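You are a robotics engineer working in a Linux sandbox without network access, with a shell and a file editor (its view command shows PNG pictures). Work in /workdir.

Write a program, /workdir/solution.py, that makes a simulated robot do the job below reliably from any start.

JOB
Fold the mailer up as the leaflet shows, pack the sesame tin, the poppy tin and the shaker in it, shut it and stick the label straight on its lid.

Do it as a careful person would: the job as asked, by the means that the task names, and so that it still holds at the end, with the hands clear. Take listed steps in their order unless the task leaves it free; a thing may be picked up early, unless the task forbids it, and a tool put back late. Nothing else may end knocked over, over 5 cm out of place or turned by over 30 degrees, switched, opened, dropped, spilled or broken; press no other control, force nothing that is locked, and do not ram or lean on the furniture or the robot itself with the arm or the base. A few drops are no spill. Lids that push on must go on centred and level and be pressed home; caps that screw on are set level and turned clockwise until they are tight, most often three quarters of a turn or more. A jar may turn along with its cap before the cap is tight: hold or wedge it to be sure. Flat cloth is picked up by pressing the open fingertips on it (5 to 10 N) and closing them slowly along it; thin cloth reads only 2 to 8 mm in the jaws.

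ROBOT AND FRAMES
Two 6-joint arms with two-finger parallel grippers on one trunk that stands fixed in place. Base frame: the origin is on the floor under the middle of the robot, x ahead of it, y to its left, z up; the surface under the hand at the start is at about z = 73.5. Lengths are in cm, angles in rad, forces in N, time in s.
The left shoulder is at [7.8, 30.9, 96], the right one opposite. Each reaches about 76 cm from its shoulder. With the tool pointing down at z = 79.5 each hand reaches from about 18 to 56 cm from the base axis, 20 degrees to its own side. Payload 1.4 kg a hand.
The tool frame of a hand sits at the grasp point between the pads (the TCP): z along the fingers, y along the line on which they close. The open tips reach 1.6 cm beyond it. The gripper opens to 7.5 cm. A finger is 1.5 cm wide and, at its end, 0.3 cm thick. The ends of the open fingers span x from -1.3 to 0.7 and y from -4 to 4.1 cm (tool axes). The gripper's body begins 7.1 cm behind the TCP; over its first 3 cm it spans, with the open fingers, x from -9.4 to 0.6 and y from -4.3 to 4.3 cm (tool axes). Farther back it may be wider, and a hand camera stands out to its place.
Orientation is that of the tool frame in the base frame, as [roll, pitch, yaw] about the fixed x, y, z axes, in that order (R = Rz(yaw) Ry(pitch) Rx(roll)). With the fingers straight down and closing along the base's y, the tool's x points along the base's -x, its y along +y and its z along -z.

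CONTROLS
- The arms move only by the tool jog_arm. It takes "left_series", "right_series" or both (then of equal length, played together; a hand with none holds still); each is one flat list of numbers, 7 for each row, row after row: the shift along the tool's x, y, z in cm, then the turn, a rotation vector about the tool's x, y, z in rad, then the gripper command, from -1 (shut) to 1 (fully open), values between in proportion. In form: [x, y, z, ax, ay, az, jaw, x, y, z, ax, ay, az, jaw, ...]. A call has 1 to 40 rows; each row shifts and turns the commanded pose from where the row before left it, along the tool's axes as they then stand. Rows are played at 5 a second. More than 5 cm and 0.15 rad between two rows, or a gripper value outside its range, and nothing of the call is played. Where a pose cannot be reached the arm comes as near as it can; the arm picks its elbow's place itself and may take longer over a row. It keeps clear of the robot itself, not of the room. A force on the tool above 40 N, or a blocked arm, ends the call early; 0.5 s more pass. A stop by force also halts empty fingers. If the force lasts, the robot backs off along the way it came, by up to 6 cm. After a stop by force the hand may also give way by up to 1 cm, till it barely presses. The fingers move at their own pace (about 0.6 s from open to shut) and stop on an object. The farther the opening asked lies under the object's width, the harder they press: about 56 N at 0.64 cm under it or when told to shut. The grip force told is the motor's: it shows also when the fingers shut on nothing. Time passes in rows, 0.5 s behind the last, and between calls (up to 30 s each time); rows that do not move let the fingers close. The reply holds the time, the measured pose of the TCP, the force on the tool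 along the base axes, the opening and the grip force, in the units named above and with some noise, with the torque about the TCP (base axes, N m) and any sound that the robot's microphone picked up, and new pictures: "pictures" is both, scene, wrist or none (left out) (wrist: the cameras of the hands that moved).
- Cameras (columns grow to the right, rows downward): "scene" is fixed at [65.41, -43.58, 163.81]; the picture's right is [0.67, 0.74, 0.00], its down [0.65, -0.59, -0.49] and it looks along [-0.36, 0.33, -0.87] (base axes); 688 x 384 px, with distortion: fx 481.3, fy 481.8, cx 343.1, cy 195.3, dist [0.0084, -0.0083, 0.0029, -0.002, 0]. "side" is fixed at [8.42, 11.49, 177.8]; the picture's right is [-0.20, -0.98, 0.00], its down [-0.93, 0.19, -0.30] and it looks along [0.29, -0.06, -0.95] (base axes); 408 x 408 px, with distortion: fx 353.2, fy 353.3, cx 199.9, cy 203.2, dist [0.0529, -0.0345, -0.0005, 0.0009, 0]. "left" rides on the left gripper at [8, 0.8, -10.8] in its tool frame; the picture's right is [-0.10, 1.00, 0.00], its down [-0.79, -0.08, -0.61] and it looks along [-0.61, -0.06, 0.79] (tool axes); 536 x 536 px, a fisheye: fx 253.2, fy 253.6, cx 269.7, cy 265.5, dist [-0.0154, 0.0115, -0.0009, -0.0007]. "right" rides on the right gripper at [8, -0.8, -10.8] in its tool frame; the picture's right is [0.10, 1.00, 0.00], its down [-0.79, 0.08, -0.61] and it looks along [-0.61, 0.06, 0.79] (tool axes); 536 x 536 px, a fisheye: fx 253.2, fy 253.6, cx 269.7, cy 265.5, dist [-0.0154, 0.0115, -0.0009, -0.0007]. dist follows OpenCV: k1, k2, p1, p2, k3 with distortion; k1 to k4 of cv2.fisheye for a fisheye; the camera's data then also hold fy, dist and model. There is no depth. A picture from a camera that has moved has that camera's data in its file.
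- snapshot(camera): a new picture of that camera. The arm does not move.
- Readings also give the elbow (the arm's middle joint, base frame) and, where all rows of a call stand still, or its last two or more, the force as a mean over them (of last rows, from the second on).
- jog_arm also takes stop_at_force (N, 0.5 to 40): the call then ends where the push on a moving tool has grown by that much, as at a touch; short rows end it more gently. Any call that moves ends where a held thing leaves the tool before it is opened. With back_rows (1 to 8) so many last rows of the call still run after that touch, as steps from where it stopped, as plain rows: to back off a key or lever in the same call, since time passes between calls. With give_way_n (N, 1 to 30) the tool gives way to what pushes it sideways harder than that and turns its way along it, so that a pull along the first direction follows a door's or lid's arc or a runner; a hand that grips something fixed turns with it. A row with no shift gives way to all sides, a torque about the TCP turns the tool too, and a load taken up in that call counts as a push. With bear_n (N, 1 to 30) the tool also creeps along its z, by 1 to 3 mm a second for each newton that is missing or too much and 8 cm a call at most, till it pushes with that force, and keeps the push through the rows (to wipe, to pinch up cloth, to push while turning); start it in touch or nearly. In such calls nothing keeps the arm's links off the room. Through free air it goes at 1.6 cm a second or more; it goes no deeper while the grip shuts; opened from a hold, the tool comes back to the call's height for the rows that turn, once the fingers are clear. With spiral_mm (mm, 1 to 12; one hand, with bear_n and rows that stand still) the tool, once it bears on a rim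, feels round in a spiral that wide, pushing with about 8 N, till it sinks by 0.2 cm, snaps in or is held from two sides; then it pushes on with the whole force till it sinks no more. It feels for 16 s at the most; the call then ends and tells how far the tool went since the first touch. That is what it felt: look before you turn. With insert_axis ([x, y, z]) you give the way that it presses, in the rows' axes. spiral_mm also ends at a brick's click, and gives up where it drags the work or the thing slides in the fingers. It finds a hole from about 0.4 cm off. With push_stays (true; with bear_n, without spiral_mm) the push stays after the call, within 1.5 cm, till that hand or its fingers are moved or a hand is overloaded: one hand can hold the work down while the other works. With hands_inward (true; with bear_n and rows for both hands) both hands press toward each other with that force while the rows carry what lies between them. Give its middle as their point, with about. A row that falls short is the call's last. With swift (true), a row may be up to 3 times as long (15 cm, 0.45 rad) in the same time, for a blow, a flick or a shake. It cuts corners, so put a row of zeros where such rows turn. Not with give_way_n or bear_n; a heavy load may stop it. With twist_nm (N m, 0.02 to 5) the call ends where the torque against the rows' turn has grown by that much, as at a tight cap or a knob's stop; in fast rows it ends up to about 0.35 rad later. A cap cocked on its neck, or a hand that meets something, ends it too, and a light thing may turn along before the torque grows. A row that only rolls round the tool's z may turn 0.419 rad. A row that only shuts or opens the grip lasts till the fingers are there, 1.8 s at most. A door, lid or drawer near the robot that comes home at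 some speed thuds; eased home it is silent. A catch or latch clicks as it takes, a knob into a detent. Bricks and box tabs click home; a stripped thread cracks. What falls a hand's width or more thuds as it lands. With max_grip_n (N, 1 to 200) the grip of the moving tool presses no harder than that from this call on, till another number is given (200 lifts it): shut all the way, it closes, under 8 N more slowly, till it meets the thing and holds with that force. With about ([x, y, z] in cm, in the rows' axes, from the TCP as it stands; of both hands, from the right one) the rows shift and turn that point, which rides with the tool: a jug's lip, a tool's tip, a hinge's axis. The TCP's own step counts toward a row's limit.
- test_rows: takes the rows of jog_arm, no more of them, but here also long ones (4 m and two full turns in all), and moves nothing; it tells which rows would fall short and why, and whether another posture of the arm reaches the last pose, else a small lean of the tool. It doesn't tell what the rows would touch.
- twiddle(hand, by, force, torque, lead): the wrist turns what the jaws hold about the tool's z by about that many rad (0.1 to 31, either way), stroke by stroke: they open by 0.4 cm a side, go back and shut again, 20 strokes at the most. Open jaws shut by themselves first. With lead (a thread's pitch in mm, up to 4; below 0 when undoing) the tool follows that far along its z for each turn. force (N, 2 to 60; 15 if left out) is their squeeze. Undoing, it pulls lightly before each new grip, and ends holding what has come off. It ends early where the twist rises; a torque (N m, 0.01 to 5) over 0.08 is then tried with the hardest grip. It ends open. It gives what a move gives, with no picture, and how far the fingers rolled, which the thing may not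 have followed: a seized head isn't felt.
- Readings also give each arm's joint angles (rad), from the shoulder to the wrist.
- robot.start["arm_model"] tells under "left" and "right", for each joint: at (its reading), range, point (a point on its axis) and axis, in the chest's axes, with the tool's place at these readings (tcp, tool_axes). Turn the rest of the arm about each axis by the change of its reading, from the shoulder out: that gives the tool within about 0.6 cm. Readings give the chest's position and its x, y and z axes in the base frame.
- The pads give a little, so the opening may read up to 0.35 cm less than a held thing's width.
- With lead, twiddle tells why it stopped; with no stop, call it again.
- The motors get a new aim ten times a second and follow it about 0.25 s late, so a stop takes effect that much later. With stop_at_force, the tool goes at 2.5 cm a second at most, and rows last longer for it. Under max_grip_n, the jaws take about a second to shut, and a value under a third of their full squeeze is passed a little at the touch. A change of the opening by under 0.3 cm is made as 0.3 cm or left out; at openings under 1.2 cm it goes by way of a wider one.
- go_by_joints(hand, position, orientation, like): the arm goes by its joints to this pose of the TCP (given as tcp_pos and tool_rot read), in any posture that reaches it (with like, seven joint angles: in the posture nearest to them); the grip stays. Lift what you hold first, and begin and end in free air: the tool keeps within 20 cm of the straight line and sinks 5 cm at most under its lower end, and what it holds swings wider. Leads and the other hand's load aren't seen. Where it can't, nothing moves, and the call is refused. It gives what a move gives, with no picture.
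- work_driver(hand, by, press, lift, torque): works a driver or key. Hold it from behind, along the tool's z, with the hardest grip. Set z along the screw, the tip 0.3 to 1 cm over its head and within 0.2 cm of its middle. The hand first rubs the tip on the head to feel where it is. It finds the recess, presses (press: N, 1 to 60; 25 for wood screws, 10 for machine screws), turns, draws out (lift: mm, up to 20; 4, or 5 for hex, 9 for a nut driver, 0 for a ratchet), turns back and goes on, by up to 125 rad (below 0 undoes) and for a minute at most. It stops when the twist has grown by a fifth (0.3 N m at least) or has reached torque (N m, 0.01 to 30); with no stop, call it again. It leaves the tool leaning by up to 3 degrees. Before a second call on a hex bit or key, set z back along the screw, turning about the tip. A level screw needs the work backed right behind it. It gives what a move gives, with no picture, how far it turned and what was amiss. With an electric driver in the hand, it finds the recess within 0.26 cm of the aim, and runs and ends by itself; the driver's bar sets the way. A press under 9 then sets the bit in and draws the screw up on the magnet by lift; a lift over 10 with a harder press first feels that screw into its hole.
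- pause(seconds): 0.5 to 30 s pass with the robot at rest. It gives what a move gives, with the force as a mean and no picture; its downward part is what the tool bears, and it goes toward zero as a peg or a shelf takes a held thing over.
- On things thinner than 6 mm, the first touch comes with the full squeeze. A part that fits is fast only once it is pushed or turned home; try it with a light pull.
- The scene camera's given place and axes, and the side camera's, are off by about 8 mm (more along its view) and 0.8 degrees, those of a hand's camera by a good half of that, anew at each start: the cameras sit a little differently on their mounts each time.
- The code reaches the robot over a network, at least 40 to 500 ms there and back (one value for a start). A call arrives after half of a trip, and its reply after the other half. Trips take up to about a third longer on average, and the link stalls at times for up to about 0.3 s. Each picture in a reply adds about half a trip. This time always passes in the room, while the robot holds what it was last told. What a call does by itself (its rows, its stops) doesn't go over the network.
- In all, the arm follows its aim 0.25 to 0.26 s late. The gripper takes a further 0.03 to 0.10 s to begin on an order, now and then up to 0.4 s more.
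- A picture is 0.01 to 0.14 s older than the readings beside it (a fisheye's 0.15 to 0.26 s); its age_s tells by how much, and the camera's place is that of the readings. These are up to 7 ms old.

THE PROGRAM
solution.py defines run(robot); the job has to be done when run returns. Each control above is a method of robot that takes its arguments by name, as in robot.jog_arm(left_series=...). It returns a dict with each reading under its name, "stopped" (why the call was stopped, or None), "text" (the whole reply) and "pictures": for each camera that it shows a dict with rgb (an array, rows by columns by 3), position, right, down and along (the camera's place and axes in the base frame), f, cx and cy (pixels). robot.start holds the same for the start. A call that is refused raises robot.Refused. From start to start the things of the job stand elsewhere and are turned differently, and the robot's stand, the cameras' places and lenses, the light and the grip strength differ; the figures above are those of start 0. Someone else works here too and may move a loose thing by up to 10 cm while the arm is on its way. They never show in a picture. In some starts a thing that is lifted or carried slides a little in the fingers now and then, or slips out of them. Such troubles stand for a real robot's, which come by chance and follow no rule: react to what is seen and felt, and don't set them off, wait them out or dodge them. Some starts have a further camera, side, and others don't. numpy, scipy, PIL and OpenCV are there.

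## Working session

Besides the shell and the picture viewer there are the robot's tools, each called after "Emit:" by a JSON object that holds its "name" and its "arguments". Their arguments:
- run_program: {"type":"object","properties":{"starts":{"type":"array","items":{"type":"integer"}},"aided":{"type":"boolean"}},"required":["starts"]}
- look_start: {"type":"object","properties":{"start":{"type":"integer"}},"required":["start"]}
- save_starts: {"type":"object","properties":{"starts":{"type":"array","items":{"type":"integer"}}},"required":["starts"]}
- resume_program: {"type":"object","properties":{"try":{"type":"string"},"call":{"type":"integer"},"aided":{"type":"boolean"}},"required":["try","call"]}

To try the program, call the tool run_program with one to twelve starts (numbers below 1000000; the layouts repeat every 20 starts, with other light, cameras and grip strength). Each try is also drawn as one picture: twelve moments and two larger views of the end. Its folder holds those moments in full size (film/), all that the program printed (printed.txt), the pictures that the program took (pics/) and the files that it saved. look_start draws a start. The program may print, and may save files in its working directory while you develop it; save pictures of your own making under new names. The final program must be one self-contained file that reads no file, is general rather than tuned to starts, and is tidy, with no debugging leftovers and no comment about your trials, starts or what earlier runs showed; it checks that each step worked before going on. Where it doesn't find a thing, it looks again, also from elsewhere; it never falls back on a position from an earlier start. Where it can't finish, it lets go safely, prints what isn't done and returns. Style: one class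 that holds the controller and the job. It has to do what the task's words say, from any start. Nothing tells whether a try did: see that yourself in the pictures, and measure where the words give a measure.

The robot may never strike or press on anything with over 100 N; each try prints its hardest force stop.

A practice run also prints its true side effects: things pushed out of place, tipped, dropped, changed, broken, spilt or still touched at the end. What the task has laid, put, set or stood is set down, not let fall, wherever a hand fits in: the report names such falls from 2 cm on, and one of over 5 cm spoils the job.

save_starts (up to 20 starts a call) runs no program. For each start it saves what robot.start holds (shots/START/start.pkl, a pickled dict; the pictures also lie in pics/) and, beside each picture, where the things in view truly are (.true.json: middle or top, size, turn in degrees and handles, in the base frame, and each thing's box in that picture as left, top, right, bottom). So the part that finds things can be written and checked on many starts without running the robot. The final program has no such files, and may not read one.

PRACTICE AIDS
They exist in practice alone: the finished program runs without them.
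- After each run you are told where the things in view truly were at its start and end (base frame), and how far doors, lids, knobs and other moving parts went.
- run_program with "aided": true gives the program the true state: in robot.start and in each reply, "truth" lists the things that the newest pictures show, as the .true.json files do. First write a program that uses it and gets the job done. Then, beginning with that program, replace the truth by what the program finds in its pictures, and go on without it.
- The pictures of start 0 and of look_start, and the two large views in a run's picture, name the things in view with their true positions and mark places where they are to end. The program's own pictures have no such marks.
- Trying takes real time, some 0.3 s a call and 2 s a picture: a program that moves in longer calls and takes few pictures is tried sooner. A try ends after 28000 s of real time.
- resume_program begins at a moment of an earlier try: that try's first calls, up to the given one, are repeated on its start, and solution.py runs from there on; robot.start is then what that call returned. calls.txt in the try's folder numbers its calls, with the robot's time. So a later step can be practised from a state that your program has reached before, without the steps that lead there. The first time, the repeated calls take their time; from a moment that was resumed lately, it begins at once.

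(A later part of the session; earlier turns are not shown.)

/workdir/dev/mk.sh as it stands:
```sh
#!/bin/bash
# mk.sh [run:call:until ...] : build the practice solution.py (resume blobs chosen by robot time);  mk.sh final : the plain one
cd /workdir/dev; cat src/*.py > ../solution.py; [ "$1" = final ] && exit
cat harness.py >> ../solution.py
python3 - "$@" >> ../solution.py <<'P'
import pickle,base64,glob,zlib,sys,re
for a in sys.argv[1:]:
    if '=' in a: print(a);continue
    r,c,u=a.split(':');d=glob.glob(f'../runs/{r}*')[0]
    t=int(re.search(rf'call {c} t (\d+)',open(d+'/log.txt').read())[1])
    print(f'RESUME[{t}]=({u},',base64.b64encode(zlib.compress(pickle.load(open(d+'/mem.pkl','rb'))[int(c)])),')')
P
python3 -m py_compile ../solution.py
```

```bash
cd /workdir/dev; cat src/d_control.py
```

```text
def finger(width, side=1):
    """The tip of one finger in the tool's frame, with the jaws open by `width`."""
    return np.array([0, side * width / 2, TIP[2]])


def hinge(point, rotation):
    """The motion that turns about a point."""
    return pose(point - rotation @ point, rotation)


class MailerJob:
    """Controller and job. Steps are written for the left side; `self.side` mirrors them."""

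    def __init__(self, robot):
        self.robot = robot
        self.reply = robot.start
        self.errors = dict.fromkeys(HANDS, ERROR_MEAN)
        self.command = {hand: self.reading(hand) for hand in HANDS}
        self.lag, self.trims = dict.fromkeys(HANDS, np.zeros(6)), 0
        self.goal, self.moves = {}, []
        self.rest_goals()
        self.side, self.frame = 1, on_table(0, 0)
        self.rehearsal = None
        self.attempt = 0
        self.shape, self.loose, self.felt = dict(FLAT), {}, set()
        self.clicks = 0
        self.scene_pose = None
        self.views = {}
        self.goods, self.packed, self.trail = {}, {}, []
        self.label, self.leaflet, self.table = None, None, None

    # ------------------------------------------------------------ readings

    def reading(self, hand):
        rotation = Rotation.from_euler("xyz", self.reply[NAME[hand] + "_tool_rot"])
        return pose(self.reply[NAME[hand] + "_tcp_pos"], rotation.as_matrix())

    def true_pose(self, hand):
        """Where a tool truly is: its reading, with the arm's errors and its give under load."""
        joints = solve_arm(hand, self.reading(hand))[0]
        strain = solve_arm(hand, self.command[hand])[0] - joints
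        give = FLEX * (strain - np.clip(strain, -STICTION, STICTION))
        return true_tool(hand, joints - give, self.errors[hand])

    def opening(self, hand):
        return self.reply[NAME[hand * self.side] + "_width"]

    def miss(self, hand):
        """How far a hand's contact point has stayed from its goal, along u, v and z."""
        if self.rehearsal is not None:
            return np.zeros(3)
        goal = self.goal[hand * self.side]
        offset = apply(self.true_pose(hand * self.side), goal.contact) - apply(goal.tool, goal.contact)
        return offset @ self.frame[:3, :3] * [1, self.side, 1]

    def angle(self, panel):
        return self.shape[panel, self.side]

    def holds(self, condition):
        """In a rehearsal, all goes as hoped."""
        return condition or self.rehearsal is not None

    def require(self, condition, trouble):
        if not self.holds(condition):
            raise RuntimeError(trouble)

    def feel(self, creases, condition, trouble):
        """Note that creases were felt to fold; if they weren't, the action has failed."""
        self.require(condition, trouble)
        if self.rehearsal is None:
            self.felt.update(creases)

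    # ------------------------------------------------------------ moving

    def rest_goals(self):
        """Drop all queued moves and take the hands' present poses as their goals."""
        for hand in HANDS:
            width = self.reply[NAME[hand] + "_width"]
            if self.reply[NAME[hand] + "_grasp_force"] > 3:
                width = max(0, width - 1.5)
            self.goal[hand] = SimpleNamespace(tool=self.true_pose(hand), width=width,
                                              force=np.zeros(3), contact=TIP, speed=3)
        self.reached, self.moves = dict(self.goal), []

    def to(self, hand, point=None, rotation=None, width=None, force=(0, 0, 0), contact=None,
           speed=3, together=False):
        """Queue a move that brings the tool's `contact` point to `point`, pushing with `force`.

        What is left out stays as it was, but for the force. The speed is in cm per row.
        """
        hand *= self.side
        last, mirror = self.goal[hand], np.diag([1., self.side, 1])
        axes = self.frame[:3, :3] @ mirror
        contact = last.contact if contact is None else mirror @ contact
        rotation = last.tool[:3, :3] if rotation is None else axes @ rotation @ mirror
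        point = apply(last.tool, contact) if point is None else axes @ point + self.frame[:3, 3]
        self.goal[hand] = SimpleNamespace(
            tool=pose(point - rotation @ contact, rotation), force=axes @ force, contact=contact,
            width=last.width if width is None else width, speed=speed)
        if not together:
            self.moves.append({})
        self.moves[-1][hand] = self.goal[hand]

    def both(self, *arguments, **options):
        """Queue a move of the left hand and its mirror image for the right one."""
        for together in (False, True):
            self.to(LEFT, *arguments, together=together, **options)
            self.side = -self.side

    def wait(self, rows):
        self.moves += [{} for _ in range(rows)]

    def jaws(self, hand, width):
        self.wait(1)
        self.to(hand, width=width)
        self.wait(3)

    def take_rows(self, stride=1):
        """Cut the queued moves into rows, each with a goal for every hand that takes part."""
        hands = {hand for move in self.moves for hand in move} or HANDS
        now, rows = {hand: self.reached[hand] for hand in hands}, []
        for move in self.moves:
            count = 1
            for hand, end in move.items():
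                start = now[hand]
                path = apply(end.tool, end.contact) - apply(start.tool, end.contact)
                turn = rotvec(start.tool[:3, :3].T @ end.tool[:3, :3])
                count = max(count, np.linalg.norm(path) / end.speed, np.linalg.norm(turn) / .12,
                            np.linalg.norm(end.force - start.force) / min(7, 8 * end.speed),
                            abs(end.width - start.width) / 2.5)
            for share in np.linspace(0, 1, int(np.ceil(count / stride - 1e-6)) + 1)[1:]:
                rows.append({**now, **{hand: SimpleNamespace(
                    tool=blend(now[hand].tool, end.tool, share, end.contact), contact=end.contact,
                    width=now[hand].width * (1 - share) + end.width * share, speed=3,
                    force=now[hand].force * (1 - share) + end.force * share)
                    for hand, end in move.items()}})
            now.update(move)
        self.moves = []
        return rows

    def joint_commands(self, hand, goals, shift=np.eye(4)):
        """True joint angles for goals, and what the soft, offset joints must be told for them."""
        tools = pose(-arm_shift(hand, self.errors[hand])) @ shift @ np.array([goal.tool for goal in goals])
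        joints, room = solve_arm(hand, tools)
        points = apply(tools, [goal.contact for goal in goals])
        load = torques(hand, *links(hand, joints)[:2], points,
                       np.array([goal.force for goal in goals]) @ shift[:3, :3].T)
        offset = load / STIFFNESS * (1 + FLEX) - joint_error(hand, joints, self.errors[hand])
        return joints, joints + offset, room

    def encode(self, hand, goals):
        """The rows of jog_arm for a hand's goals."""
        joints, commands, _ = self.joint_commands(hand, [self.reached[hand]] + goals)
        series = []
        for goal, step, command in zip(goals, np.diff(joints, axis=0), commands[1:]):
            self.lag[hand] = np.clip(self.lag[hand] + 1.5 * step, -STICTION, STICTION)
            command = np.clip(command + .7 * self.lag[hand], JOINT_RANGE[0] + .02, JOINT_RANGE[1] - .02)
            target = forward(hand, command)
            change = np.linalg.solve(self.command[hand], target)
            series.append([*change[:3, 3], *rotvec(change[:3, :3]), min(1, goal.width / 3.75 - 1)])
            self.command[hand], self.reached[hand] = target, goal
        return np.round(series, 5)

    def send(self, series, **options):
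        swift = any(np.linalg.norm(rows[:, :3], axis=1).max() > 4.99
                    or np.linalg.norm(rows[:, 3:6], axis=1).max() > .149 for rows in series.values())
        self.reply = self.robot.jog_arm(
            **{NAME[hand] + "_series": rows.ravel().tolist() for hand, rows in series.items()},
            **options, **({"swift": True} if swift else {}))
        self.clicks += self.reply["text"].count("click")

    def play(self, pictures="none", **options):
        """Carry out the queued moves."""
        if self.rehearsal is not None:
            self.rehearsal.rows += self.take_rows(stride=4)
            self.note_card()
            self.reached = dict(self.goal)
            return
        rows = self.take_rows()
        while rows:
            batch, before = rows[:40], dict(self.command)
            try:
                self.send({hand: self.encode(hand, [row[hand] for row in batch]) for hand in batch[0]},
                          pictures=pictures if len(rows) <= 40 else "none", **options)
            except self.robot.Refused as refusal:
                self.command = before
                self.rest_goals()
                raise RuntimeError(f"a move was refused: {refusal}") from None
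            text, goals = self.reply["text"], dict(self.goal)
            if self.trail:
                self.trail += [row[LEFT] for row in batch if LEFT in row]
            if "left the tool" in text:
                # Card that yields in the jaws is reported like this; the move goes on.
                done = max(1, min(len(rows), int(re.search(r"in row (\d+)", text)[1])) - 1)
                self.regain_command()
                self.goal, self.moves = goals, [{**goals, **row} for row in rows[done:]]
                rows = self.take_rows()
            elif self.reply["stopped"] or "out of reach" in text:
                trouble = self.reply["stopped"] or "a pose was out of reach"
                self.regain_command()
                raise RuntimeError(trouble)
            else:
                rows = rows[40:]

    def regain_command(self):
        """Learn the commanded poses anew: a stop sets them to the measured ones."""
        for hand in HANDS * 3:
            if not self.reply["stopped"]:
                jaw = min(1, self.reached[hand].width / 3.75 - 1)
                rows = np.array([[0, 0, step, 0, 0, 0, jaw] for step in (-.5, -.5, -.5, .5, .5, .5)])
                self.send({hand: rows}, stop_at_force=.5)
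        self.command, self.trims = {hand: self.reading(hand) for hand in HANDS}, 1
        self.rest_goals()

    def trim_command(self):
        """With both hands in free air, refine the commanded poses, which the robot doesn't tell."""
        self.trims += 1
        if self.trims <= 12:
            for hand in HANDS:
                settled = forward(hand, solve_arm(hand, self.reading(hand))[0] + .7 * self.lag[hand])
                gap = np.linalg.norm(settled[:3, 3] - self.command[hand][:3, 3])
                self.command[hand] = blend(self.command[hand], settled, .8 if gap > .7 else 1 / (self.trims + 1))

    def let_go(self):
        """Take what is carried back the way it came, open the jaws and draw the hands away."""
        self.rest_goals()
        if self.trail:
            passed = cKDTree([goal.tool[:3, 3] for goal in self.trail]).query(self.goal[LEFT].tool[:3, 3])[1]
            self.moves = [{LEFT: goal} for goal in self.trail[passed::-1]]
            self.goal[LEFT], self.trail = self.trail[0], []
            with suppress(RuntimeError):
                self.play()
        side, frame = self.side, self.frame
        self.side, self.frame = 1, np.eye(4)
        for hand in HANDS:
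            self.to(hand, width=min(7.5, self.opening(hand) + 2), contact=TIP, together=hand == RIGHT)
        self.wait(3)
        for hand in HANDS:
            tool = self.goal[hand].tool
            back = np.clip(TABLE + 17 - tool[2, 3], 2, 10)
            x, y, z = apply(tool, -back * Z)
            aside = [max(x, 28), y + hand * np.clip(18 - hand * (y - self.shape["y"]), 0, 14), max(z, TABLE + 13)]
            for point, share in ((apply(tool, -.3 * back * Z), 0), ([x, y, z], 0), (aside, .4)):
                self.to(hand, point, blend(tool, pose(rotation=aim(0, 5)), share)[:3, :3])
                for _ in range(12):
                    if self.trunk_room(hand, [self.goal[hand]]) < 1.5:
                        self.goal[hand].tool[0, 3] += 1
        self.side, self.frame = side, frame
        with suppress(RuntimeError):
            self.play(max_grip_n=200)

    # ------------------------------------------------------------ looking

    def photograph(self):
        """Finish the queued moves and take pictures with both hands and the scene camera."""
        self.moves.append(dict(self.goal))
        self.wait(2)
        self.play(pictures="both")
        if self.rehearsal is not None:
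            return
        self.views = {}
        for name, picture in self.reply["pictures"].items():
            if name in NAME.values():
                hand = LEFT if name == "left" else RIGHT
                view = self.views[hand] = make_view(picture)
                view.hand, view.joints = hand, solve_arm(hand, self.reading(hand))[0]
                view.mount = np.linalg.solve(self.reading(hand), view.pose)
                view.pose = self.true_pose(hand) @ camera_mount(view.mount, self.errors[hand])
            elif name == "scene":
                view = self.views[name] = make_view(picture)
                view.pose = view.pose if self.scene_pose is None else self.scene_pose

    def place(self):
        return np.array([self.shape[key] for key in PLACE])

    def set_place(self, place):
        self.shape = {**self.shape, **dict(zip(PLACE, place))}
        self.frame = on_table(*place)

    def stand_back(self, height=14):
        """Queue the move to where both hands see the whole mailer."""
        x, y, _ = self.place()
        self.frame = on_table(np.clip(x - 3, 33, 42), np.clip(y, -6, 16))
        self.both([0, 20, height], aim(0, np.interp(x, [30, 42], [-3, 20])), 7, contact=TIP)
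        self.set_place(self.place())

    def keep_away(self, hand, v=24, **options):
        """Queue the move that takes an idle hand out of the mailer's way."""
        self.to(hand, [-2, v * hand, 15], aim(-self.shape["yaw"] * self.side, 5), 7, contact=TIP, **options)

    def search_blank(self, views):
        """The flat blank's shape, with no idea of its place beforehand."""
        spread = dict(x=4, y=4, yaw=12)
        fits = []
        for y in (-12, 0, 12):
            for yaw in (-35, 0, 35):
                guess = search_shape(views, {**FLAT, "x": 32, "y": y, "yaw": yaw}, spread)
                fits.append((coverage(views, guess), guess))
        return max(fits, key=lambda fit: fit[0])[1]

    def fit_loosely(self, view, shape):
        """Fit the flat blank in all six degrees of freedom, for a camera that isn't calibrated."""
        guess = search_shape([view], shape, dict(x=1.5, y=1.5, yaw=5))
        fit = refine_shape([view], guess, dict(x=3, y=3, yaw=8, z=1.5, roll=4, tilt=4), shape)
        return fit.shape if fit.points > 60 and fit.share > .75 else None

    def calibrate_arms(self, views):
        """Learn the arms' errors and the blank's place from wrist pictures; give the misfit."""
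        shots = []
        for view in views:
            seen = self.fit_loosely(view, self.shape)
            if seen:
                index, normals, offsets, _ = match_outline(view, seen, 4)
                pixels = project(view, rim_points(seen, view.pose[:3, 3])[index]) + offsets[:, None] * normals
                some = np.linspace(0, len(index) - 1, 60).astype(int)
                shots.append(SimpleNamespace(view=view, points=RIM[index[some]] + CARD * Z,
                                             pixels=pixels[some], normals=normals[some]))
        self.require(all(sum(shot.view.hand == hand for shot in shots) >= 4 for hand in HANDS),
                     "the blank wasn't seen well enough")
        self.errors, place, misfit = calibrate(shots, self.shape)
        place_cameras(views, self.errors)
        self.set_place(place)
        self.rest_goals()
        return np.percentile(misfit, 80)

    def survey(self):
        """Look at the table from many poses; calibrate the arms on the blank; find all things."""
        self.set_place((32, 0, 0))
        self.stand_back(17)
        self.photograph()
        shape = self.search_blank([self.views[hand] for hand in HANDS])
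        self.frame = on_table(np.clip(shape["x"], 32, 34.5), np.clip(shape["y"], -3, 3))
        views = []
        for point, heading, pitch, lean in (
                ((0, 13, 12), 0, -22, 0), ((3, 13, 13), 0, 5, -35), ((9, 15, 14), 0, 32, 0),
                ((9, 14, 13), 80, -30, 0), ((14, 25, 14), 0, 12, 0), ((3, 24, 15), -20, 0, 15),
                ((6, 13, 13), -90, 0, 0), ((3, 13, 12), -90, 32, 0), ((1, 20, 15), 0, 0, 0)):
            self.both(point, aim(heading, pitch, lean), 7)
            self.photograph()
            self.trim_command()
            views += [self.views[hand] for hand in HANDS]
        self.set_place([shape[key] for key in PLACE])
        self.calibrate_arms(views)
        self.require(self.calibrate_arms(views) < 2.5, "the pictures of the blank disagree")
        scene = self.views["scene"]
        seen = self.fit_loosely(scene, self.shape)
        if seen:
            self.scene_pose = panel_frames(self.shape)[0] @ np.linalg.solve(panel_frames(seen)[0], scene.pose)
        self.table = map_table(views)
        self.leaflet = find_leaflet(self.table)
        self.find_goods([view for view in views if view.hand == LEFT], GOODS)
        self.find_feeder([view for view in views if view.hand == RIGHT])
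        self.require(len(self.goods) == len(GOODS) and self.label is not None, "not all things were found")

    def find_goods(self, views, names):
        """Update the places of containers on the table; give the names of those that were seen."""
        seen = []
        for name in names:
            score, x, y = max(find_container(view, name, (16, 82, -30, 64)) for view in views)
            if score > .45:
                self.goods[name] = np.array([x, y])
                seen.append(name)
        return seen

    def find_feeder(self, views):
        """Update the place of the label on its dark feeder; tell whether it was seen."""
        found = []
        for view in views:
            label = find_label(view, (16, 76, -58, 10), FEEDER[1, 2])
            if label and feeder_light(view, on_table(*label[1:])) < .75:
                found.append(label)
        if found:
            self.label = np.array(min(found)[1:])
        return bool(found)

    def search(self, hand, point, finder, trouble):
        """Look for a thing with a hand at a point and, if need be, from places around it."""
        for offset in ((0, 0, 0), (-2, 6, 7), (-2, -6, 7)):
            self.to(hand, np.add(point, offset))
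            self.photograph()
            self.to(hand, point)
            if self.rehearsal is not None or finder([self.views[hand]]):
                return
        raise RuntimeError(trouble)

    def measure(self, spread, guesses=({},)):
        """Fit the mailer's place and the creases named in `spread` to the newest pictures."""
        views = [view for name, view in self.views.items() if name in HANDS or self.scene_pose is not None]
        spread = {"x": 2.5, "y": 2.5, "yaw": 8, **spread}
        fits = []
        for guess in guesses:
            expected = {**self.shape, **guess}
            for start in (expected, search_shape(views, expected, spread)):
                fit = refine_shape(views, start, spread, expected)
                fits.append((coverage(views, fit.shape) - 30 * len(fits), fit))
        return max(fits, key=lambda fit: fit[0])[1]

    def gauge(self, angle, *guesses):
        """Measure an angle while the hands stay where they are; the first guess is hoped for."""
        self.shape = {**self.shape, **guesses[0]}
        self.photograph()
        if self.rehearsal is None:
            self.shape = self.measure({angle: 10}, guesses).shape
            self.set_place(self.place())
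        return self.shape[angle]

    def confirm(self, follow=False, creases=()):
        """Check that the mailer lies as it did; with `follow`, take up its small shifts."""
        self.photograph()
        if self.rehearsal is None:
            fit = self.measure(dict.fromkeys(creases, 8))
            self.require(fit.points > 50 and fit.share > .45, "the mailer doesn't lie as it should")
            place = np.array([fit.shape[key] for key in PLACE])
            moved = np.linalg.norm((place - self.place()) * [1, 1, .15])
            if follow or moved > 1.5:
                self.shape = fit.shape
                self.set_place(place)
            self.require(moved < (3 if follow else 1.5), "the mailer has moved")

    def look(self, changed=None, likely=True):
        """Stand back and measure the mailer. `changed` holds crease angles that are hoped for."""
        changed = changed or {}
        spread = {**self.loose, **dict.fromkeys(changed, 15), **dict.fromkeys(self.felt, .3)}
        self.loose = dict.fromkeys(spread, 4)
        halfway = {key: (self.shape[key] + angle) / 2 for key, angle in changed.items()}
        guesses = [changed, halfway, {}][::1 if likely else -1] if changed else [{}]
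        for height in (14, 18, 16):
            self.stand_back(height)
            if not self.guarded("stand back", self.photograph):
                continue
            self.trim_command()
            fit = self.measure(spread, guesses)
            if fit.points > 80 and fit.share > .7:
                self.shape = fit.shape
                self.set_place(self.place())
                self.find_goods([self.views[LEFT]], list(self.goods))
                return
            x, y, yaw = self.place()
            guesses = [{**guess, "x": x + dx, "y": y + dy, "yaw": yaw + turn} for guess in guesses[:3]
                       for dx, dy, turn in ((0, 0, 0), (0, 0, 30), (0, 0, -30), (7, 0, 0), (-7, 0, 0))]
        raise RuntimeError("the mailer wasn't recognised")

    # ------------------------------------------------------------ planning

    def rehearse(self, action, *arguments):
        """Go through an action in thought; give the hands' goals and the card's outlines."""
        saved = dict(self.goal), dict(self.reached), self.moves, dict(self.shape), self.frame, self.side
        script = self.rehearsal = SimpleNamespace(rows=[], card=[], frame=self.frame)
        self.moves = []
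        self.stand_back()
        self.reached, self.moves, self.frame = dict(self.goal), [], script.frame
        action(*arguments)
        self.play()
        self.goal, self.reached, self.moves, self.shape, self.frame, self.side = saved
        self.rehearsal = None
        return script

    def note_card(self, motion=np.eye(4)):
        """In a rehearsal, record where the card is by now."""
        if self.rehearsal is not None:
            self.rehearsal.card.append(apply(motion, rim_points(self.shape)[::3]))

    def trunk_room(self, hand, goals, shift=np.eye(4)):
        """How far the poses commanded for a hand's goals stay from the robot's trunk."""
        commands = self.joint_commands(hand, goals, shift)[1]
        centres, radii = arm_balls(hand, commands, np.array([goal.width for goal in goals]))
        return min((box_distance(centres, box) - radii).min() for box in TRUNK)

    def margins(self, script, shift=np.eye(4)):
        """What a rehearsed action, shifted, has to spare (cm) toward each limit; and its sweep."""
        balls = [(apply(shift, np.concatenate(script.card)), 0.)]
        spare = []
        for hand in HANDS:
            goals = [row[hand] for row in script.rows if hand in row]
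            if goals:
                joints, commands, room = self.joint_commands(hand, goals, shift)
                centres, radii = arm_balls(hand, joints, np.array([goal.width for goal in goals]))
                balls.append((centres + arm_shift(hand, self.errors[hand]), radii))
                room = np.minimum(room, solve_arm(hand, forward(hand, commands))[1])
                spare += [15 * room.min(), self.trunk_room(hand, goals, shift)]
        to_feeder = np.linalg.inv(on_table(*self.label))
        to_board = np.linalg.inv(self.leaflet @ pose(rotation=ry(LEAFLET_LEAN)))
        board = np.array([[0, -LEAFLET_HALF, -20], [30, LEAFLET_HALF, 30]])
        for centres, radii in balls:
            spare += [(box_distance(apply(to_feeder, centres), FEEDER) - radii).min() - .5,
                      (box_distance(apply(to_board, centres), board) - radii).min() + .5]
        return np.array(spare), balls

    def crowding(self, script, shift=np.eye(4), room=2):
        """Zero if a rehearsed action has `room` to spare everywhere, else the more the tighter it is."""
        return np.sum(np.maximum(room - self.margins(script, shift)[0], 0) ** 2)

    def best_place(self, script, usual):
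        """The place near the usual one where the mailer leaves most room for an action."""
        def cost(place, carried=True):
            shift = on_table(*place) @ np.linalg.inv(script.frame)
            edge = apply(on_table(*place), [[[-DEPTH - 1, v, 0] for v in (-WIDTH, WIDTH)]])
            return (self.crowding(script, shift) + carried * self.crowding(arrival, shift, .5)
                    + .004 * np.sum(((place - usual) * [1, .7, .4]) ** 2)
                    + 2 * (1 - is_bare(self.table, edge).max()))

        arrival, best = self.rehearse(self.carry, [self.place()]), np.array(usual, float)
        lowest = cost(best)
        steps = [sign * np.array(step) for sign in (1, -1)
                 for step in ((1, 0, 0), (0, 1, 0), (0, 0, 3), (0, 1, 3), (0, 1, -3), (1, 1, 0), (1, -1, 0))]
        for stride in (4, 2, 1, .5):
            while True:
                value, index = min((cost(best + stride * step), index) for index, step in enumerate(steps))
                if value > lowest - .01:
                    break
                best, lowest = best + stride * steps[index], value
        return lowest, self.place() if cost(self.place(), False) < lowest + 1 else best
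```

```bash
cd /workdir/dev; cat harness.py | head -120; ./sh.py 074:143 9-9 | sed 's/ [ps][a-z]*=([^)]*)//g' | cut -c1-220 | head -40
```

```text
# ======== practice harness ========
import pickle,time,traceback,base64,zlib
np.set_printoptions(precision=1,suppress=True,linewidth=220)
TN={'front':'front wall','back':'back wall','lid':'lid','flap':'tuck flap',**{(k,s):NAME[s]+' '+n for s in HANDS for k,n in(('front ear',)*2,('back ear',)*2,('outer','outer wall'),('top','wall top'),('inner','inner wall'),('wing','lid wing'))}}
SH={k:''.join(w[0] for w in n.split()).upper() for k,n in TN.items()}
class Dev(MailerJob):
    def __init__(s,robot):
        super().__init__(robot);s.n=0;s.k=0;s.tr={};s._f=open('log.txt','w');s._keep=[];s._calls=[];s._mem={};s._t=time.time()
        s.note(robot.start)
    def log(s,*a): print(*a,file=s._f,flush=True)
    def note(s,r):
        A={}
        for t in r.get('truth') or []:
            if t['name']=='mailer': A['M']=(*t['centre'][:2],(t['yaw']+270)%360-180,t['tilt'])
            elif 'now' in t: A[''.join(w[0] for w in t['name'].split()[1:]).upper()]=int(round(t['now']))
            elif 'centre' in t: A[t['name'].replace(' ','')[:6]]=(*t['centre'],*([t['yaw']+90] if 'label' in t['name'] else []),t['tilt'])
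        o=[f'{k}={v}'.replace(' ','').replace('.0,',',').replace('.0)',')') for k,v in sorted(A.items()) if np.max(abs(np.subtract(s.tr.get('_'+k,0),v)))>(1.5 if np.isscalar(v) else .15) and not s.tr.update({'_'+k:v})];s.tr.update(A);s.fresh=set(A);return o
    def send(s,series,**k):
        super().send(series,**k);s.n+=1;r=s.reply
        tag=[f.name for f in traceback.extract_stack() if f.name not in('send','play','photograph')][-1]
        extra=[l.replace('out of reach, approached as far as the arm can','SHORT')[:110] for l in r['text'].split('\n') if l and not l.startswith(('left_','right_','chest','time','stops so')) and 'allow' not in l]
        o=[]
        if r['stopped']: extra+=[str(r[NAME[h]+'_wrist_force']) for h in series]
        for h in series:
            g=s.reached[h];I=np.linalg.inv(s.frame);p=apply(I@s.true_pose(h),g.contact);o+=[NAME[h][0],p,'e',p-apply(I@g.tool,g.contact),'w',round(r[NAME[h]+'_width'],1)]
        s._calls.append({h:(s.command[h],s.reading(h),s.lag[h],s.reached[h].force,r[NAME[h]+'_width']) for h in series})
        s.log(s.n,tag,*(['!!']+extra if extra else []),*o,*s.note(r))
    def to(s,*a,together=False,**k):
        if FINE and not together and s.moves and s.rehearsal is None and any(f.name in FINE for f in traceback.extract_stack()): s.play(pictures='both' if 'pics' in FINE else 'none')
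        super().to(*a,together=together,**k)
    def photograph(s):
        super().photograph()
        if s.rehearsal is None: s._keep.append(dict(n=s.n,shape=dict(s.shape),tr=dict(s.tr),fresh=s.fresh,pose={k:v.pose for k,v in s.views.items()},cmd=dict(s.command),reply={**s.reply,'pictures':{k:{**p,'rgb':cv2.imencode('.jpg',p['rgb'],[1,97])[1]} for k,p in s.reply['pictures'].items()}}))
    def measure(s,spread,guesses=({},)):
        f=super().measure(spread,guesses);s._keep[-1].update(fit=f.shape,spread=spread,guesses=guesses);p=np.array([f.shape[k] for k in PLACE])
        s.log('  SEE',f.points,round(f.share,2),p,*(['err',p-s.tr['M'][:3]] if 'M' in s.fresh else []),*[f"{SH.get(k,k)}={f.shape[k]:.0f}~{f.doubt[k]:.0f}/{s.tr.get(SH.get(k),'')}{'' if SH.get(k) in s.fresh else '?'}" for k in spread if spread[k]>5 or abs(f.shape[k]-s.shape[k])>5]);return f
    def best_place(s,script,usual):
        c,p=super().best_place(script,usual);s.log('  PLACE',p,round(c,1),np.minimum(9,s.margins(script,on_table(*p)@np.linalg.inv(script.frame))[0]));return c,p
    def survey(s):
        super().survey();s.log('  CAL',s.errors[1],s.errors[-1]);s.log('  FOUND',s.place(),*s.goods.values(),s.label,s.leaflet[:2,3],round(bearing(s.leaflet[:,0])),s.scene_pose is not None,'TRUE',*[s.tr.get(k,())[:n] for k,n in(('M',3),('sesame',2),('poppyt',2),('shaker',2),('label',4))])
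    def find_feeder(s,views):
        r=super().find_feeder(views)
        if r and len(views)==1: s.log('  SEE label',s.label,s.tr.get('label'))
        return r
    def label_is_on(s):
        s.log('  SEE label',*[np.array(find_label(s.views[h],around(s.place(),14),WALL)) for h in HANDS],s.tr.get('label'));return super().label_is_on()
    def guarded(s,what,action,*a):
        def act(*a):
            try: action(*a);s.play()
            except RuntimeError as e: s.log('  FAIL',what,e);raise
        return super().guarded(what,act,*a)
    def run(s):
        try:
            S=s.steps()
            while s.k<min(len(S),UNTIL):
                what,step=S[s.k];s._mem[s.n]=pickle.dumps({k:v for k,v in s.__dict__.items() if k[0]!='_' and k not in('robot','reply','views')})
                s.log('==',s.k,what,'call',s.n,'t',round(s.reply['time']),round(time.time()-s._t));step();s.k+=1
            s.log('== END',s.n,round(s.reply['time']),round(time.time()-s._t))
        except RuntimeError as e: s.log('== GAVE UP',e)
        except Exception: s.log('== CRASH',traceback.format_exc()[-1500:])
        finally: pickle.dump(s._calls,open('calls.pkl','wb'));pickle.dump(s._keep,open('keep.pkl','wb'));pickle.dump(s._mem,open('mem.pkl','wb'))
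def run(robot):
    d=Dev(robot)
    global UNTIL
    if RESUME and robot.start['time']>5:
        UNTIL,b=RESUME[min(RESUME,key=lambda t:abs(t-robot.start['time']))];d.__dict__.update(pickle.loads(zlib.decompress(base64.b64decode(b))))
    d.run()
RESUME={};UNTIL=99;FINE=()
#### 074_start143
== 9 roll the left side wall call 75 t 361 727 | P[42 6 0]
76 confirm | S428 .96 [.2 .1 .3]
77 hold_front rw0.2 M=(36,4.4,-8,0)
78 act M=(41.7,6,1,0) | S479 .97 [.1 -.1 -.8] | P[41.8 5.9 .2]
79 confirm | S417 .89 [.1 0 -.6]
80 confirm re[.1 .7 0]w0.2 BW=88 M=(42.1,6.2,2,0) | S333 .82 [0 .3 -.6] BW=91~0/88
81 seat_tabs LBE=103 LIW=6 LOW=11 LWT=146 M=(42,6,1,0)
82 seat_tabs le[.5 -.1 .6]w0.2 LBE=92 LFE=92 LIW=10 LOW=5 LWT=86 M=(42,6.2,1,0)
FAIL roll the left side wall the side wall didn't roll over
83 let_go M=(41.6,6.2,0,0)
84 act | S568 .96 [.2 0 .1] BW=44~1/88? FW=71~1/89? LOW=4~1/5 LWT=50~6/86 LIW=47~6/10 | P[41.8 6.2 .1]
85 confirm BW=44 FW=87 | S428 .86 [.2 0 .1]
86 hold_front lw0.2 FW=90 M=(41.8,6.2,0,0)
87 act LBE=90 LOW=22
88 act | S501 .95 [.2 .1 -.1] LOW=21~1/22 | P[42 6.4 -.1]
89 confirm | S407 .87 [.2 .1 .1]
90 confirm re[-.2 .4 .5]w0.2 BW=88 M=(42,6.4,2,0) | S332 .86 [.1 .1 0] BW=90~0/88
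91 seat_tabs le[4.1 2.7 4.1]w3.3 LBE=118 LFE=120 LIW=7 LOW=32 LWT=116 M=(43.6,4.4,-2,0) RBE=94
92 seat_tabs le[1.8 .6 1.8]w0.0 LBE=103 LFE=104 LIW=17 LOW=14 LWT=132 M=(43.1,4.6,1,0)
FAIL roll the left side wall the side wall didn't roll over
93 let_go FW=87 LIW=12 LOW=20 LWT=86 M=(42.5,3.6,1,0) RBE=91 ROW=20
94 act LBE=91 | S486 .95 [.2 -.1 -.3] BW=44~1/88? FW=84~2/87? LOW=17~1/20 LWT=44~7/86 LIW=57~7/12 | P[42.7 3.5 .7]
95 confirm BW=44 | S419 .94 [.2 0 .2]
96 confirm rw0.2 BW=87 M=(42.7,3.6,2,0) | S332 .87 [.2 0 .4] BW=89~0/87
97 seat_tabs le[1 .8 .6]w3.3 LBE=104 LFE=125 LIW=18 LOW=7 LWT=144 M=(43.8,2.1,0,0) RBE=93
98 seat_tabs le[1.2 -.7 .8]w0.0 LFE=111 LIW=20 LOW=4 LWT=146 M=(43.8,2.5,0,0)
FAIL roll the left side wall the side wall didn't roll over
99 let_go LBE=91 LFE=103 LIW=12 LOW=15 LWT=86 M=(43.2,1.7,3,0) RBE=91
100 act | S492 .96 [.2 -.1 -.7] BW=42~1/87? FW=82~3/87? LOW=13~1/15 LWT=41~7/86 LIW=60~7/12 | P[43.4 1.6 2.3]
101 confirm BW=42 | S424 .93 [.1 0 -.3]
102 confirm rw0.2 BW=86 | S350 .85 [.1 0 .5] BW=87~0/86
103 seat_tabs LBE=107 LFE=106 LIW=20 LOW=3 LWT=150
104 seat_tabs le[.4 -.8 .3]w0.3 LBE=103 LFE=103 LIW=23 LOW=0 LWT=148 M=(43.3,1.7,4,0)
FAIL roll the left side wall the side wall didn't roll over
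105 let_go LBE=91 LIW=12 LOW=10 LWT=87 M=(42.9,1.9,3,0)
106 act | S550 .96 [.1 0 -.5] BW=44~1/86? FW=71~1/86? LOW=9~1/10 LWT=45~6/87 LIW=57~6/12 | P[43 1.9 2.5]
107 confirm BW=45 FW=85 | S425 .89 [.2 -.1 -.6]
108 hold_front lw0.2 FW=90
109 act LOW=20 M=(42.9,2.1,3,0)
```

```bash
cd /workdir/dev; ./mk.sh 074_start143:75:10 074_start146:152:16 "FINE=('curl_side_flap','take_label','pics')" "ATTEMPTS=1"; ls ../runs | grep 074
```

```text
074_start141
074_start143
074_start144
074_start146
074_start147
074_start148
074_start149
074_start150
074_start151
074_start152
074_start154
074_start155
```

Emit:
{"name": "resume_program", "arguments": {"try": "074_start143", "call": 75, "aided": true}}

```text
start 143: the program ran to its end; ended at 432 s after 27 calls; force stops 1, the hardest at 40 N; side effects: none; picture: runs/075_start143/film.png
truly, at the start (base frame, cm): mailer middle [28.7, -6.7, 73.6], turned -89.0 degrees; sesame tin middle [53.0, 17.8, 74.7], turned 170.0 degrees; mailer inside top [29.1, -6.7, 73.8], turned -89.0 degrees; poppy tin middle [34.6, 28.9, 74.7], turned 106.0 degrees; shaker middle [47.1, 31.3, 75.2], turned 161.0 degrees; label middle [49.4, -38.8, 81.0], turned -71.0 degrees; mailer right outer wall middle [29.0, -20.5, 73.6], turned to 0.0 degrees (shut 90.0, open 0.0); mailer right back ear middle [37.4, -19.5, 73.6], turned to 0.0 degrees (shut 90.0, open 0.0); mailer back wall middle [37.3, -6.6, 73.6], turned to -0.0 degrees (shut 90.0, open 0.0); mailer right wall top middle [29.1, -23.7, 73.6], turned to 0.0 degrees (shut 90.0, open 0.0); mailer right front ear middle [20.6, -19.9, 73.6], turned to -0.0 degrees (shut 90.0, open 0.0); mailer right inner wall middle [29.1, -26.9, 73.6], turned to 0.0 degrees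 (shut 90.0, open 0.0); mailer front wall middle [20.2, -6.9, 73.6], turned to -0.0 degrees (shut 90.0, open 0.0); mailer right lid wing middle [46.0, -18.2, 73.6], turned to 0.0 degrees (shut 90.0, open 0.0); mailer lid middle [45.6, -6.4, 73.6], turned to -0.0 degrees (shut 90.0, open 0.0); mailer left back ear middle [36.9, 6.4, 73.6], turned to 0.0 degrees (shut 90.0, open 0.0)
truly, at the end (base frame, cm): mailer middle [40.7, 6.8, 73.6], turned -85.0 degrees; sesame tin middle [53.4, 49.4, 74.7], turned -154.0 degrees; mailer inside top [41.1, 6.8, 73.8], turned -85.0 degrees; poppy tin middle [33.0, 49.7, 74.7], turned 144.0 degrees; shaker middle [43.5, 49.5, 75.2], turned -174.0 degrees; label middle [49.4, -38.8, 81.0], turned -71.0 degrees; mailer left wall top middle [39.4, 21.1, 78.6], turned to 45.6 degrees (shut 90.0, open 0.0); mailer left inner wall middle [39.6, 18.5, 80.1], turned to 56.7 degrees (shut 90.0, open 0.0); mailer right inner wall middle [42.4, -12.8, 76.8], turned to 0.0 degrees (shut 90.0, open 0.0); mailer right wall top middle [42.1, -9.8, 75.7], turned to 1.0 degrees (shut 90.0, open 0.0); mailer left outer wall middle [39.6, 19.4, 75.9], turned to 51.7 degrees (shut 90.0, open 0.0); mailer left front ear middle [36.6, 17.0, 76.4], turned to 89.5 degrees (shut 90.0, open 0.0); mailer right front ear middle [38.4, -3.9, 76.4], turned to 91.5 degrees (shut 90.0, open 0.0); mailer left back ear middle [45.5, 18.0, 77.4], turned to 82.8 degrees (shut 90.0, open 0.0); mailer right outer wall middle [41.8, -6.8, 74.6], turned to 19.6 degrees (shut 90.0, open 0.0); mailer right back ear middle [47.3, -3.4, 77.4], turned to 86.3 degrees (shut 90.0, open 0.0)
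truly, parts that move: mailer right outer wall turns from 90 (shut) to 0 (open) degrees: 0 at the start, 0 to 21.7 on the way, 19.6 at the end; mailer right back ear turns from 90 (shut) to 0 (open) degrees: 0 at the start, 0 to 91.8 on the way, 86.3 at the end; mailer back wall turns from 90 (shut) to 0 (open) degrees: -0 at the start, -0 to 91.3 on the way, 86.6 at the end; mailer right wall top turns from 90 (shut) to 0 (open) degrees: 0 at the start, 0 to 1.1 on the way, 1 at the end; mailer right front ear turns from 90 (shut) to 0 (open) degrees: -0 at the start, -44.7 to 172.1 on the way, 91.5 at the end; mailer right inner wall turns from 90 (shut) to 0 (open) degrees: 0 at the start, 0 to 0 on the way, 0 at the end; mailer front wall turns from 90 (shut) to 0 (open) degrees: -0 at the start, -0 to 153.7 on the way, 89 at the end; mailer right lid wing turns from 90 (shut) to 0 (open) degrees: 0 at the start, 0 to 0.9 on the way, 0.8 at the end
While trying to roll the left side wall: stopped in row 2 (left hand): the force on the tool passed its limit at 40 N (the readings are from after the stop); the commanded pose is now the measured one
```

Emit:
{"name": "resume_program", "arguments": {"try": "074_start146", "call": 152, "aided": true}}

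```text
start 146: the program ran to its end; ended at 778 s after 23 calls; force stops 0; side effects: none; picture: runs/076_start146/film.png
truly, at the start (base frame, cm): mailer middle [22.5, 0.3, 73.6], turned -87.0 degrees; sesame tin middle [51.1, 24.9, 74.7], turned 3.0 degrees; mailer inside top [22.9, 0.3, 73.8], turned -87.0 degrees; poppy tin middle [40.0, 24.0, 74.7], turned 164.0 degrees; shaker middle [36.6, 38.8, 75.2], turned 117.0 degrees; label middle [32.5, -34.8, 81.0], turned -61.0 degrees; mailer back wall middle [31.0, 0.7, 73.6], turned to -0.0 degrees (shut 90.0, open 0.0); mailer right back ear middle [31.6, -12.2, 73.6], turned to 0.0 degrees (shut 90.0, open 0.0); mailer right outer wall middle [23.2, -13.4, 73.6], turned to 0.0 degrees (shut 90.0, open 0.0); mailer right wall top middle [23.4, -16.7, 73.6], turned to 0.0 degrees (shut 90.0, open 0.0); mailer lid middle [39.4, 1.2, 73.6], turned to -0.0 degrees (shut 90.0, open 0.0); mailer front wall middle [14.0, -0.2, 73.6], turned to -0.0 degrees (shut 90.0, open 0.0); mailer right lid wing middle [40.1, -10.6, 73.6], turned to 0.0 degrees (shut 90.0, open 0.0); mailer right front ear middle [14.8, -13.1, 73.6], turned to -0.0 degrees (shut 90.0, open 0.0); mailer right inner wall middle [23.5, -19.8, 73.6], turned to 0.0 degrees (shut 90.0, open 0.0); mailer left back ear middle [30.2, 13.7, 73.6], turned to 0.0 degrees (shut 90.0, open 0.0)
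truly, at the end (base frame, cm): mailer middle [44.4, 5.4, 73.6], turned -63.0 degrees; sesame tin middle [48.0, 0.9, 75.0], turned -46.0 degrees; mailer inside top [44.8, 5.6, 73.8], turned -63.0 degrees; poppy tin middle [45.4, 6.3, 75.0], turned 110.0 degrees; label middle [45.3, 3.0, 79.4], turned -63.0 degrees; mailer left wall top middle [39.6, 14.7, 79.5], turned to 80.7 degrees (shut 90.0, open 0.0); mailer left back ear middle [42.4, 16.2, 76.4], turned to 89.5 degrees (shut 90.0, open 0.0); mailer left outer wall middle [39.5, 15.0, 76.6], turned to 89.6 degrees (shut 90.0, open 0.0); mailer left inner wall middle [39.8, 14.4, 76.7], turned to 98.5 degrees (shut 90.0, open 0.0); mailer right front ear middle [46.4, -5.4, 76.4], turned to 89.8 degrees (shut 90.0, open 0.0); mailer right wall top middle [49.2, -4.0, 79.5], turned to 82.8 degrees (shut 90.0, open 0.0); mailer left lid wing middle [40.3, 13.6, 77.1], turned to 103.1 degrees (shut 90.0, open 0.0); mailer right outer wall middle [49.4, -4.3, 76.6], turned to 89.6 degrees (shut 90.0, open 0.0); mailer right inner wall middle [49.1, -3.6, 76.7], turned to 96.5 degrees (shut 90.0, open 0.0); mailer front wall middle [39.4, 2.8, 76.5], turned to 89.4 degrees (shut 90.0, open 0.0); mailer tuck flap middle [39.6, 2.9, 76.4], turned to 88.2 degrees (shut 90.0, open 0.0)
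truly, parts that move: mailer back wall turns from 90 (shut) to 0 (open) degrees: -0 at the start, -0 to 92.4 on the way, 91.1 at the end; mailer right back ear turns from 90 (shut) to 0 (open) degrees: 0 at the start, 0 to 91.5 on the way, 89.5 at the end; mailer right outer wall turns from 90 (shut) to 0 (open) degrees: 0 at the start, 0 to 90.1 on the way, 89.6 at the end; mailer right wall top turns from 90 (shut) to 0 (open) degrees: 0 at the start, 0 to 90.2 on the way, 82.8 at the end; mailer lid turns from 90 (shut) to 0 (open) degrees: -0 at the start, -0.5 to 91.4 on the way, 91.3 at the end; mailer front wall turns from 90 (shut) to 0 (open) degrees: -0 at the start, -0 to 152.9 on the way, 89.4 at the end; mailer right lid wing turns from 90 (shut) to 0 (open) degrees: 0 at the start, 0 to 172 on the way, 100.2 at the end; mailer right front ear turns from 90 (shut) to 0 (open) degrees: -0 at the start, -42.5 to 172.1 on the way, 89.8 at the end
```

```bash
cd /workdir/dev; cat ../runs/075_start143/log.txt | sed 's/ [ps][a-z]*=([^)]*)//g' | cut -c1-220; cat ../runs/076_start146/log.txt | sed 's/ [ps][a-z]*=([^)]*)//g' | cut -c1-220
```

```text
== 9 roll the left side wall call 75 t 361 0
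  PLACE [42.  6.  0.] 0.0 [9.  4.3 2.7 6.9 9.  9.  9.  9.  9.  9. ]
76 confirm l [-6.2 19.3 14. ] e [-0. -0. -0.] w 7.1 r [-5.6 -4.8  8.6] e [0.  0.3 0.2] w 4.4
  SEE 428 0.96 [35.9  4.5 -8.7] err [0.1 0.1 0.3]
77 hold_front r [-5.7 -2.2  3.1] e [-0.   0.3  0.1] w 0.2 M=(36,4.4,-9,0)
78 act l [-2.9 20.  14. ] e [ 0.1 -0.   0. ] w 7.1 r [ -3.  -19.9  14.1] e [-0.   0.1  0.1] w 7.0 M=(41.7,6,0,0)
  SEE 496 0.97 [41.8  6.   0.2] err [ 0.1 -0.   0.2]
  PLACE [41.8  6.   0.2] 0.0 [9.  4.1 2.8 6.7 9.  9.  9.  9.  9.  9. ]
79 confirm l [-2.7 20.  14. ] e [ 0.1 -0.   0. ] w 7.1 r [  4.7 -10.2  10.4] e [0.  0.3 0. ] w 4.0
  SEE 420 0.88 [41.8  6.   0.5] err [0.1 0.  0.5]
80 confirm l [-2.7 20.  14. ] e [ 0.1 -0.   0. ] w 7.1 r [ 3.2 -9.8  2.4] e [-0.1  0.7 -0. ] w 0.2 BW=87 M=(41.9,6.2,2,1)
  SEE 326 0.83 [41.9  6.2  1.6] err [ 0.  -0.  -0.4] BW=89~0/87
81 to l [ 0.1 25.  12.9] e [0.1 0.1 0. ] w 0.0
82 to l [ 0.1 24.   1.7] e [ 0.1 -0.  -0.1] w 0.0 LOW=20
83 to l [-0.1 21.9  1.6] e [-0.1 -0.  -0.1] w 0.0
84 to l [-0.1 20.9  3.7] e [-0.1  0.1 -0.1] w 0.0 LIW=5 LWT=6
85 to l [-0.  19.4  5.7] e [-0.   0.2 -0.3] w 0.0 LIW=13 LOW=23 LWT=15 M=(41.7,6.2,2,1)
86 to l [ 0.1 17.6  7.1] e [ 0.1  0.6 -0.5] w 1.6 LBE=76 LOW=26 LWT=35
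87 to l [ 0.1 14.8  8.8] e [0.1 0.  0.3] w 4.0 LBE=84 LIW=6 LOW=55 LWT=25
88 to l [-0.1 12.2  9.7] e [-0.1 -0.2  0.5] w 6.5 LBE=87 LOW=72
89 to l [-0.1 10.9  9.8] e [-0.1 -0.3  0.4] w 6.5 LOW=80 M=(41.6,6,2,1)
90 to l [-0.1 10.   9.7] e [-0.1 -0.2  0.4] w 6.5 LBE=89 LOW=86
91 to l [-0.2  9.1  9.3] e [-0.2 -0.3  0.3] w 6.5 LOW=90 LWT=28
92 to l [-0.2  8.4  8.8] e [-0.2 -0.2  0.3] w 6.5 LIW=11 LWT=38
93 to l [-0.2  7.8  8. ] e [-0.2 -0.2  0.2] w 6.5 LWT=55
94 to l [-0.2  7.5  7. ] e [-0.2 -0.1 -0. ] w 6.5 LWT=74
95 to l [-0.2  7.5  5.9] e [-0.2  0.1 -0.2] w 6.5 LWT=93
96 to l [ 0.2 11.1  3.9] e [ 0.2 -0.1  0.6] w 4.8 LFE=99 LIW=6 LOW=88 LWT=81
97 to l [ 0.6 11.   3.9] e [ 0.6 -0.1  0.8] w 3.8 LIW=10 LOW=90 LWT=98 M=(41.6,6,2,0)
98 seat_tabs l [ 1.  10.3  2.6] e [ 1.  -0.2  0.8] w 0.9 LFE=90 LIW=111 LWT=69 M=(41.6,5.8,2,0)
99 seat_tabs l [ 0.5 10.6  2. ] e [0.5 0.1 1. ] w 0.8
100 seat_tabs !! stopped in row 2 (left hand): the force on the tool passed its limit at 40 N (the readings are from after the  [0.4, 0.8, -1.6] l [ 0.  10.5  1.1] e [ 0.  -0.  -0.7] w 2.2 LIW=108 M=(41.8,5.9,2,1)
  FAIL roll the left side wall stopped in row 2 (left hand): the force on the tool passed its limit at 40 N (the readings are from after the stop); the commanded pose is now the measured one
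101 let_go l [-5.8 18.2 12.8] e [-0.2  0.1 -0.2] w 4.2 r [ -6.2 -17.7  12.8] e [-0.2  0.2 -0.2] w 2.2 LBE=83 LIW=57 LOW=52 LWT=46 M=(40.7,6.8,5,0) RBE=86 RFE=92 ROW=20
102 act l [-2.8 20.2 13.5] e [-0.3  0.1 -0.5] w 7.0 r [ -3.7 -19.7  13.7] e [-0.2  0.2 -0.3] w 7.0
  SEE 436 0.82 [41.   6.8  4.4] err [ 0.3 -0.  -0.6] BW=47~1/87? FW=71~1/89? LOW=49~1/52 LWT=57~10/46 LIW=51~11/57
== GAVE UP could not roll the left side wall
== 15 stick the label on call 152 t 684 0
  PLACE [44.  6. 30.] 0.0 [7.9 9.  9.  5.8 9.  6.2 9.  9.  9.  9. ]
  PLACE [44.  6. 30.] 0.0 [7.9 9.  9.  5.4 9.  6.2 9.  9.  9.  9. ]
  PLACE [44.  6. 30.] 0.0 [7.9 9.  9.  5.4 9.  6.2 9.  9.  9.  9. ]
  PLACE [44.  6. 30.] 0.0 [7.9 9.  5.2 7.5 9.  6.2 9.  9.  9.  9. ]
  PLACE [44.  6. 30.] 0.0 [7.9 9.  6.3 8.3 9.  6.2 9.  9.  9.  9. ]
  PLACE [44.  6. 30.] 0.0 [7.9 9.  7.2 9.  9.  6.2 9.  9.  9.  9. ]
  PLACE [44.  6. 30.] 0.0 [7.9 9.  7.2 9.  9.  6.2 9.  9.  9.  9. ]
153 act l [ 0.1 16.1 10.8] e [ 0.2  0.1 -0.3] w 6.1 r [ -5.7 -15.3  11.1] e [-0.1 -0.1 -0. ] w 6.2 LIW=98 M=(44.5,5.4,27,0) RIW=96
154 act l [ 7.6 18.8 13.9] e [ 0.2  0.  -0.1] w 7.0 r [-12.5 -15.7  14.2] e [0.1 0.1 0.2] w 7.1 TF=88
  SEE 359 0.95 [44.7  5.6 27.5] err [0.2 0.2 0.5]
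  PLACE [44.7  5.6 27.5] 0.0 [6.8 9.  6.7 9.  9.  5.8 9.  9.  9.  9. ]
155 to r [-7. -0.  6.] e [-0. -0. -0.] w 4.0
156 search l [36.8 49.7  6.4] e [ 0.2  0.  -0.1] w 7.0 r [-7.   0.   5.9] e [-0.   0.  -0.1] w 4.0
  SEE label [ 32.8 -34.6  29. ] (32.5, -34.8, 81.0, 29.0, 0)
157 to r [-7.4 -0.3  5.9] e [-0.   0.  -0.1] w 4.0
158 to r [-6.5  0.1 -1.3] e [-0.   0.1 -0.1] w 4.0
159 to r [-4.1  0.2 -1.3] e [-0.1  0.2 -0.1] w 4.0
160 to r [-3.2  0.   0.6] e [-0.2  0.   0.1] w 4.0 label=(32.6,-34.7,81.8,29,0)
161 to r [-3.  -0.2  0.7] e [-0.1 -0.2  0.1] w 3.3
162 to r [-2.9 -0.   0.5] e [-0.  -0.  -0.1] w 2.6
163 to r [-3.  -0.1  0.5] e [-0.1 -0.1 -0.1] w 1.9
164 to r [-2.9  0.1  0.6] e [-0.   0.1 -0. ] w 1.3
165 to r [-2.5  0.1  1. ] e [0.4 0.1 0.2] w 0.0 label=(32.8,-34.6,82.1,29,0)
166 to r [-2.4 -0.2  3.3] e [ 0.2 -0.2  0.3] w 0.0 label=(32.8,-35,83.2,28,28)
167 to r [-0.5 -0.1  6. ] e [ 0.  -0.1  0. ] w 0.0 label=(33.6,-34.5,85,28,50)
168 take_label l [36.8 49.1  6.4] e [ 0.2  0.1 -0.1] w 7.0 r [-0.5 -0.1  9.2] e [ 0.  -0.1  0.2] w 0.0 label=(33.6,-34.5,88.2,28,50)
169 confirm l [ 9.3  7.2 17.8] e [ 0.3  0.2 -0.2] w 0.0 r [ 0.1 -2.3 15. ] e [-0.1 -0.   0.1] w 0.0 label=(47.2,4.4,86.4,27,50)
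  SEE 370 0.99 [44.6  5.2 27.6] err [ 0.1 -0.2  0.6]
170 act l [ 3.8 -2.3  6.6] e [ 0.2 -0.   0.6] w 0.0 r [-2.6 -2.4  7.6] e [-0.1 -0.1  0.1] w 0.0 label=(45.8,3.2,80.8,27,9)
171 act l [ 2.4 -2.1  6.8] e [ 0.6 -0.5  0.8] w 0.0 r [ -9.8 -13.9  13.3] e [0.2 0.1 0.3] w 1.5 label=(45.4,2.9,79.4,27,2)
172 act l [-3.5 -4.   6.6] e [ 0.2  0.1 -0.1] w 0.0 r [ -9.8 -13.9  13.4] e [0.2 0.1 0.4] w 1.5
173 act l [ 4.1 -4.8  6.7] e [ 0.4 -0.7  0.7] w 0.0 r [ -9.8 -13.9  13.4] e [0.2 0.1 0.4] w 1.5
174 act l [ 2.   8.2 12.9] e [ 0.   0.2 -0.1] w 0.0 r [ -9.8 -13.9  13.4] e [0.2 0.1 0.4] w 1.5
175 act l [ 6.8 19.3 13.8] e [ 0.2  0.2 -0.2] w 7.0 r [-12.  -16.4  14. ] e [-0.1 -0.  -0. ] w 7.0
  SEE 394 0.98 [44.6  5.4 26.9] err [ 0.2  0.  -0.1]
  SEE label [ 0.1 45.6  3.  24. ] [ 0.1 45.8  3.  27.7] (45.3, 3.0, 79.4, 27.0, 2)
== END 175 778 204
```

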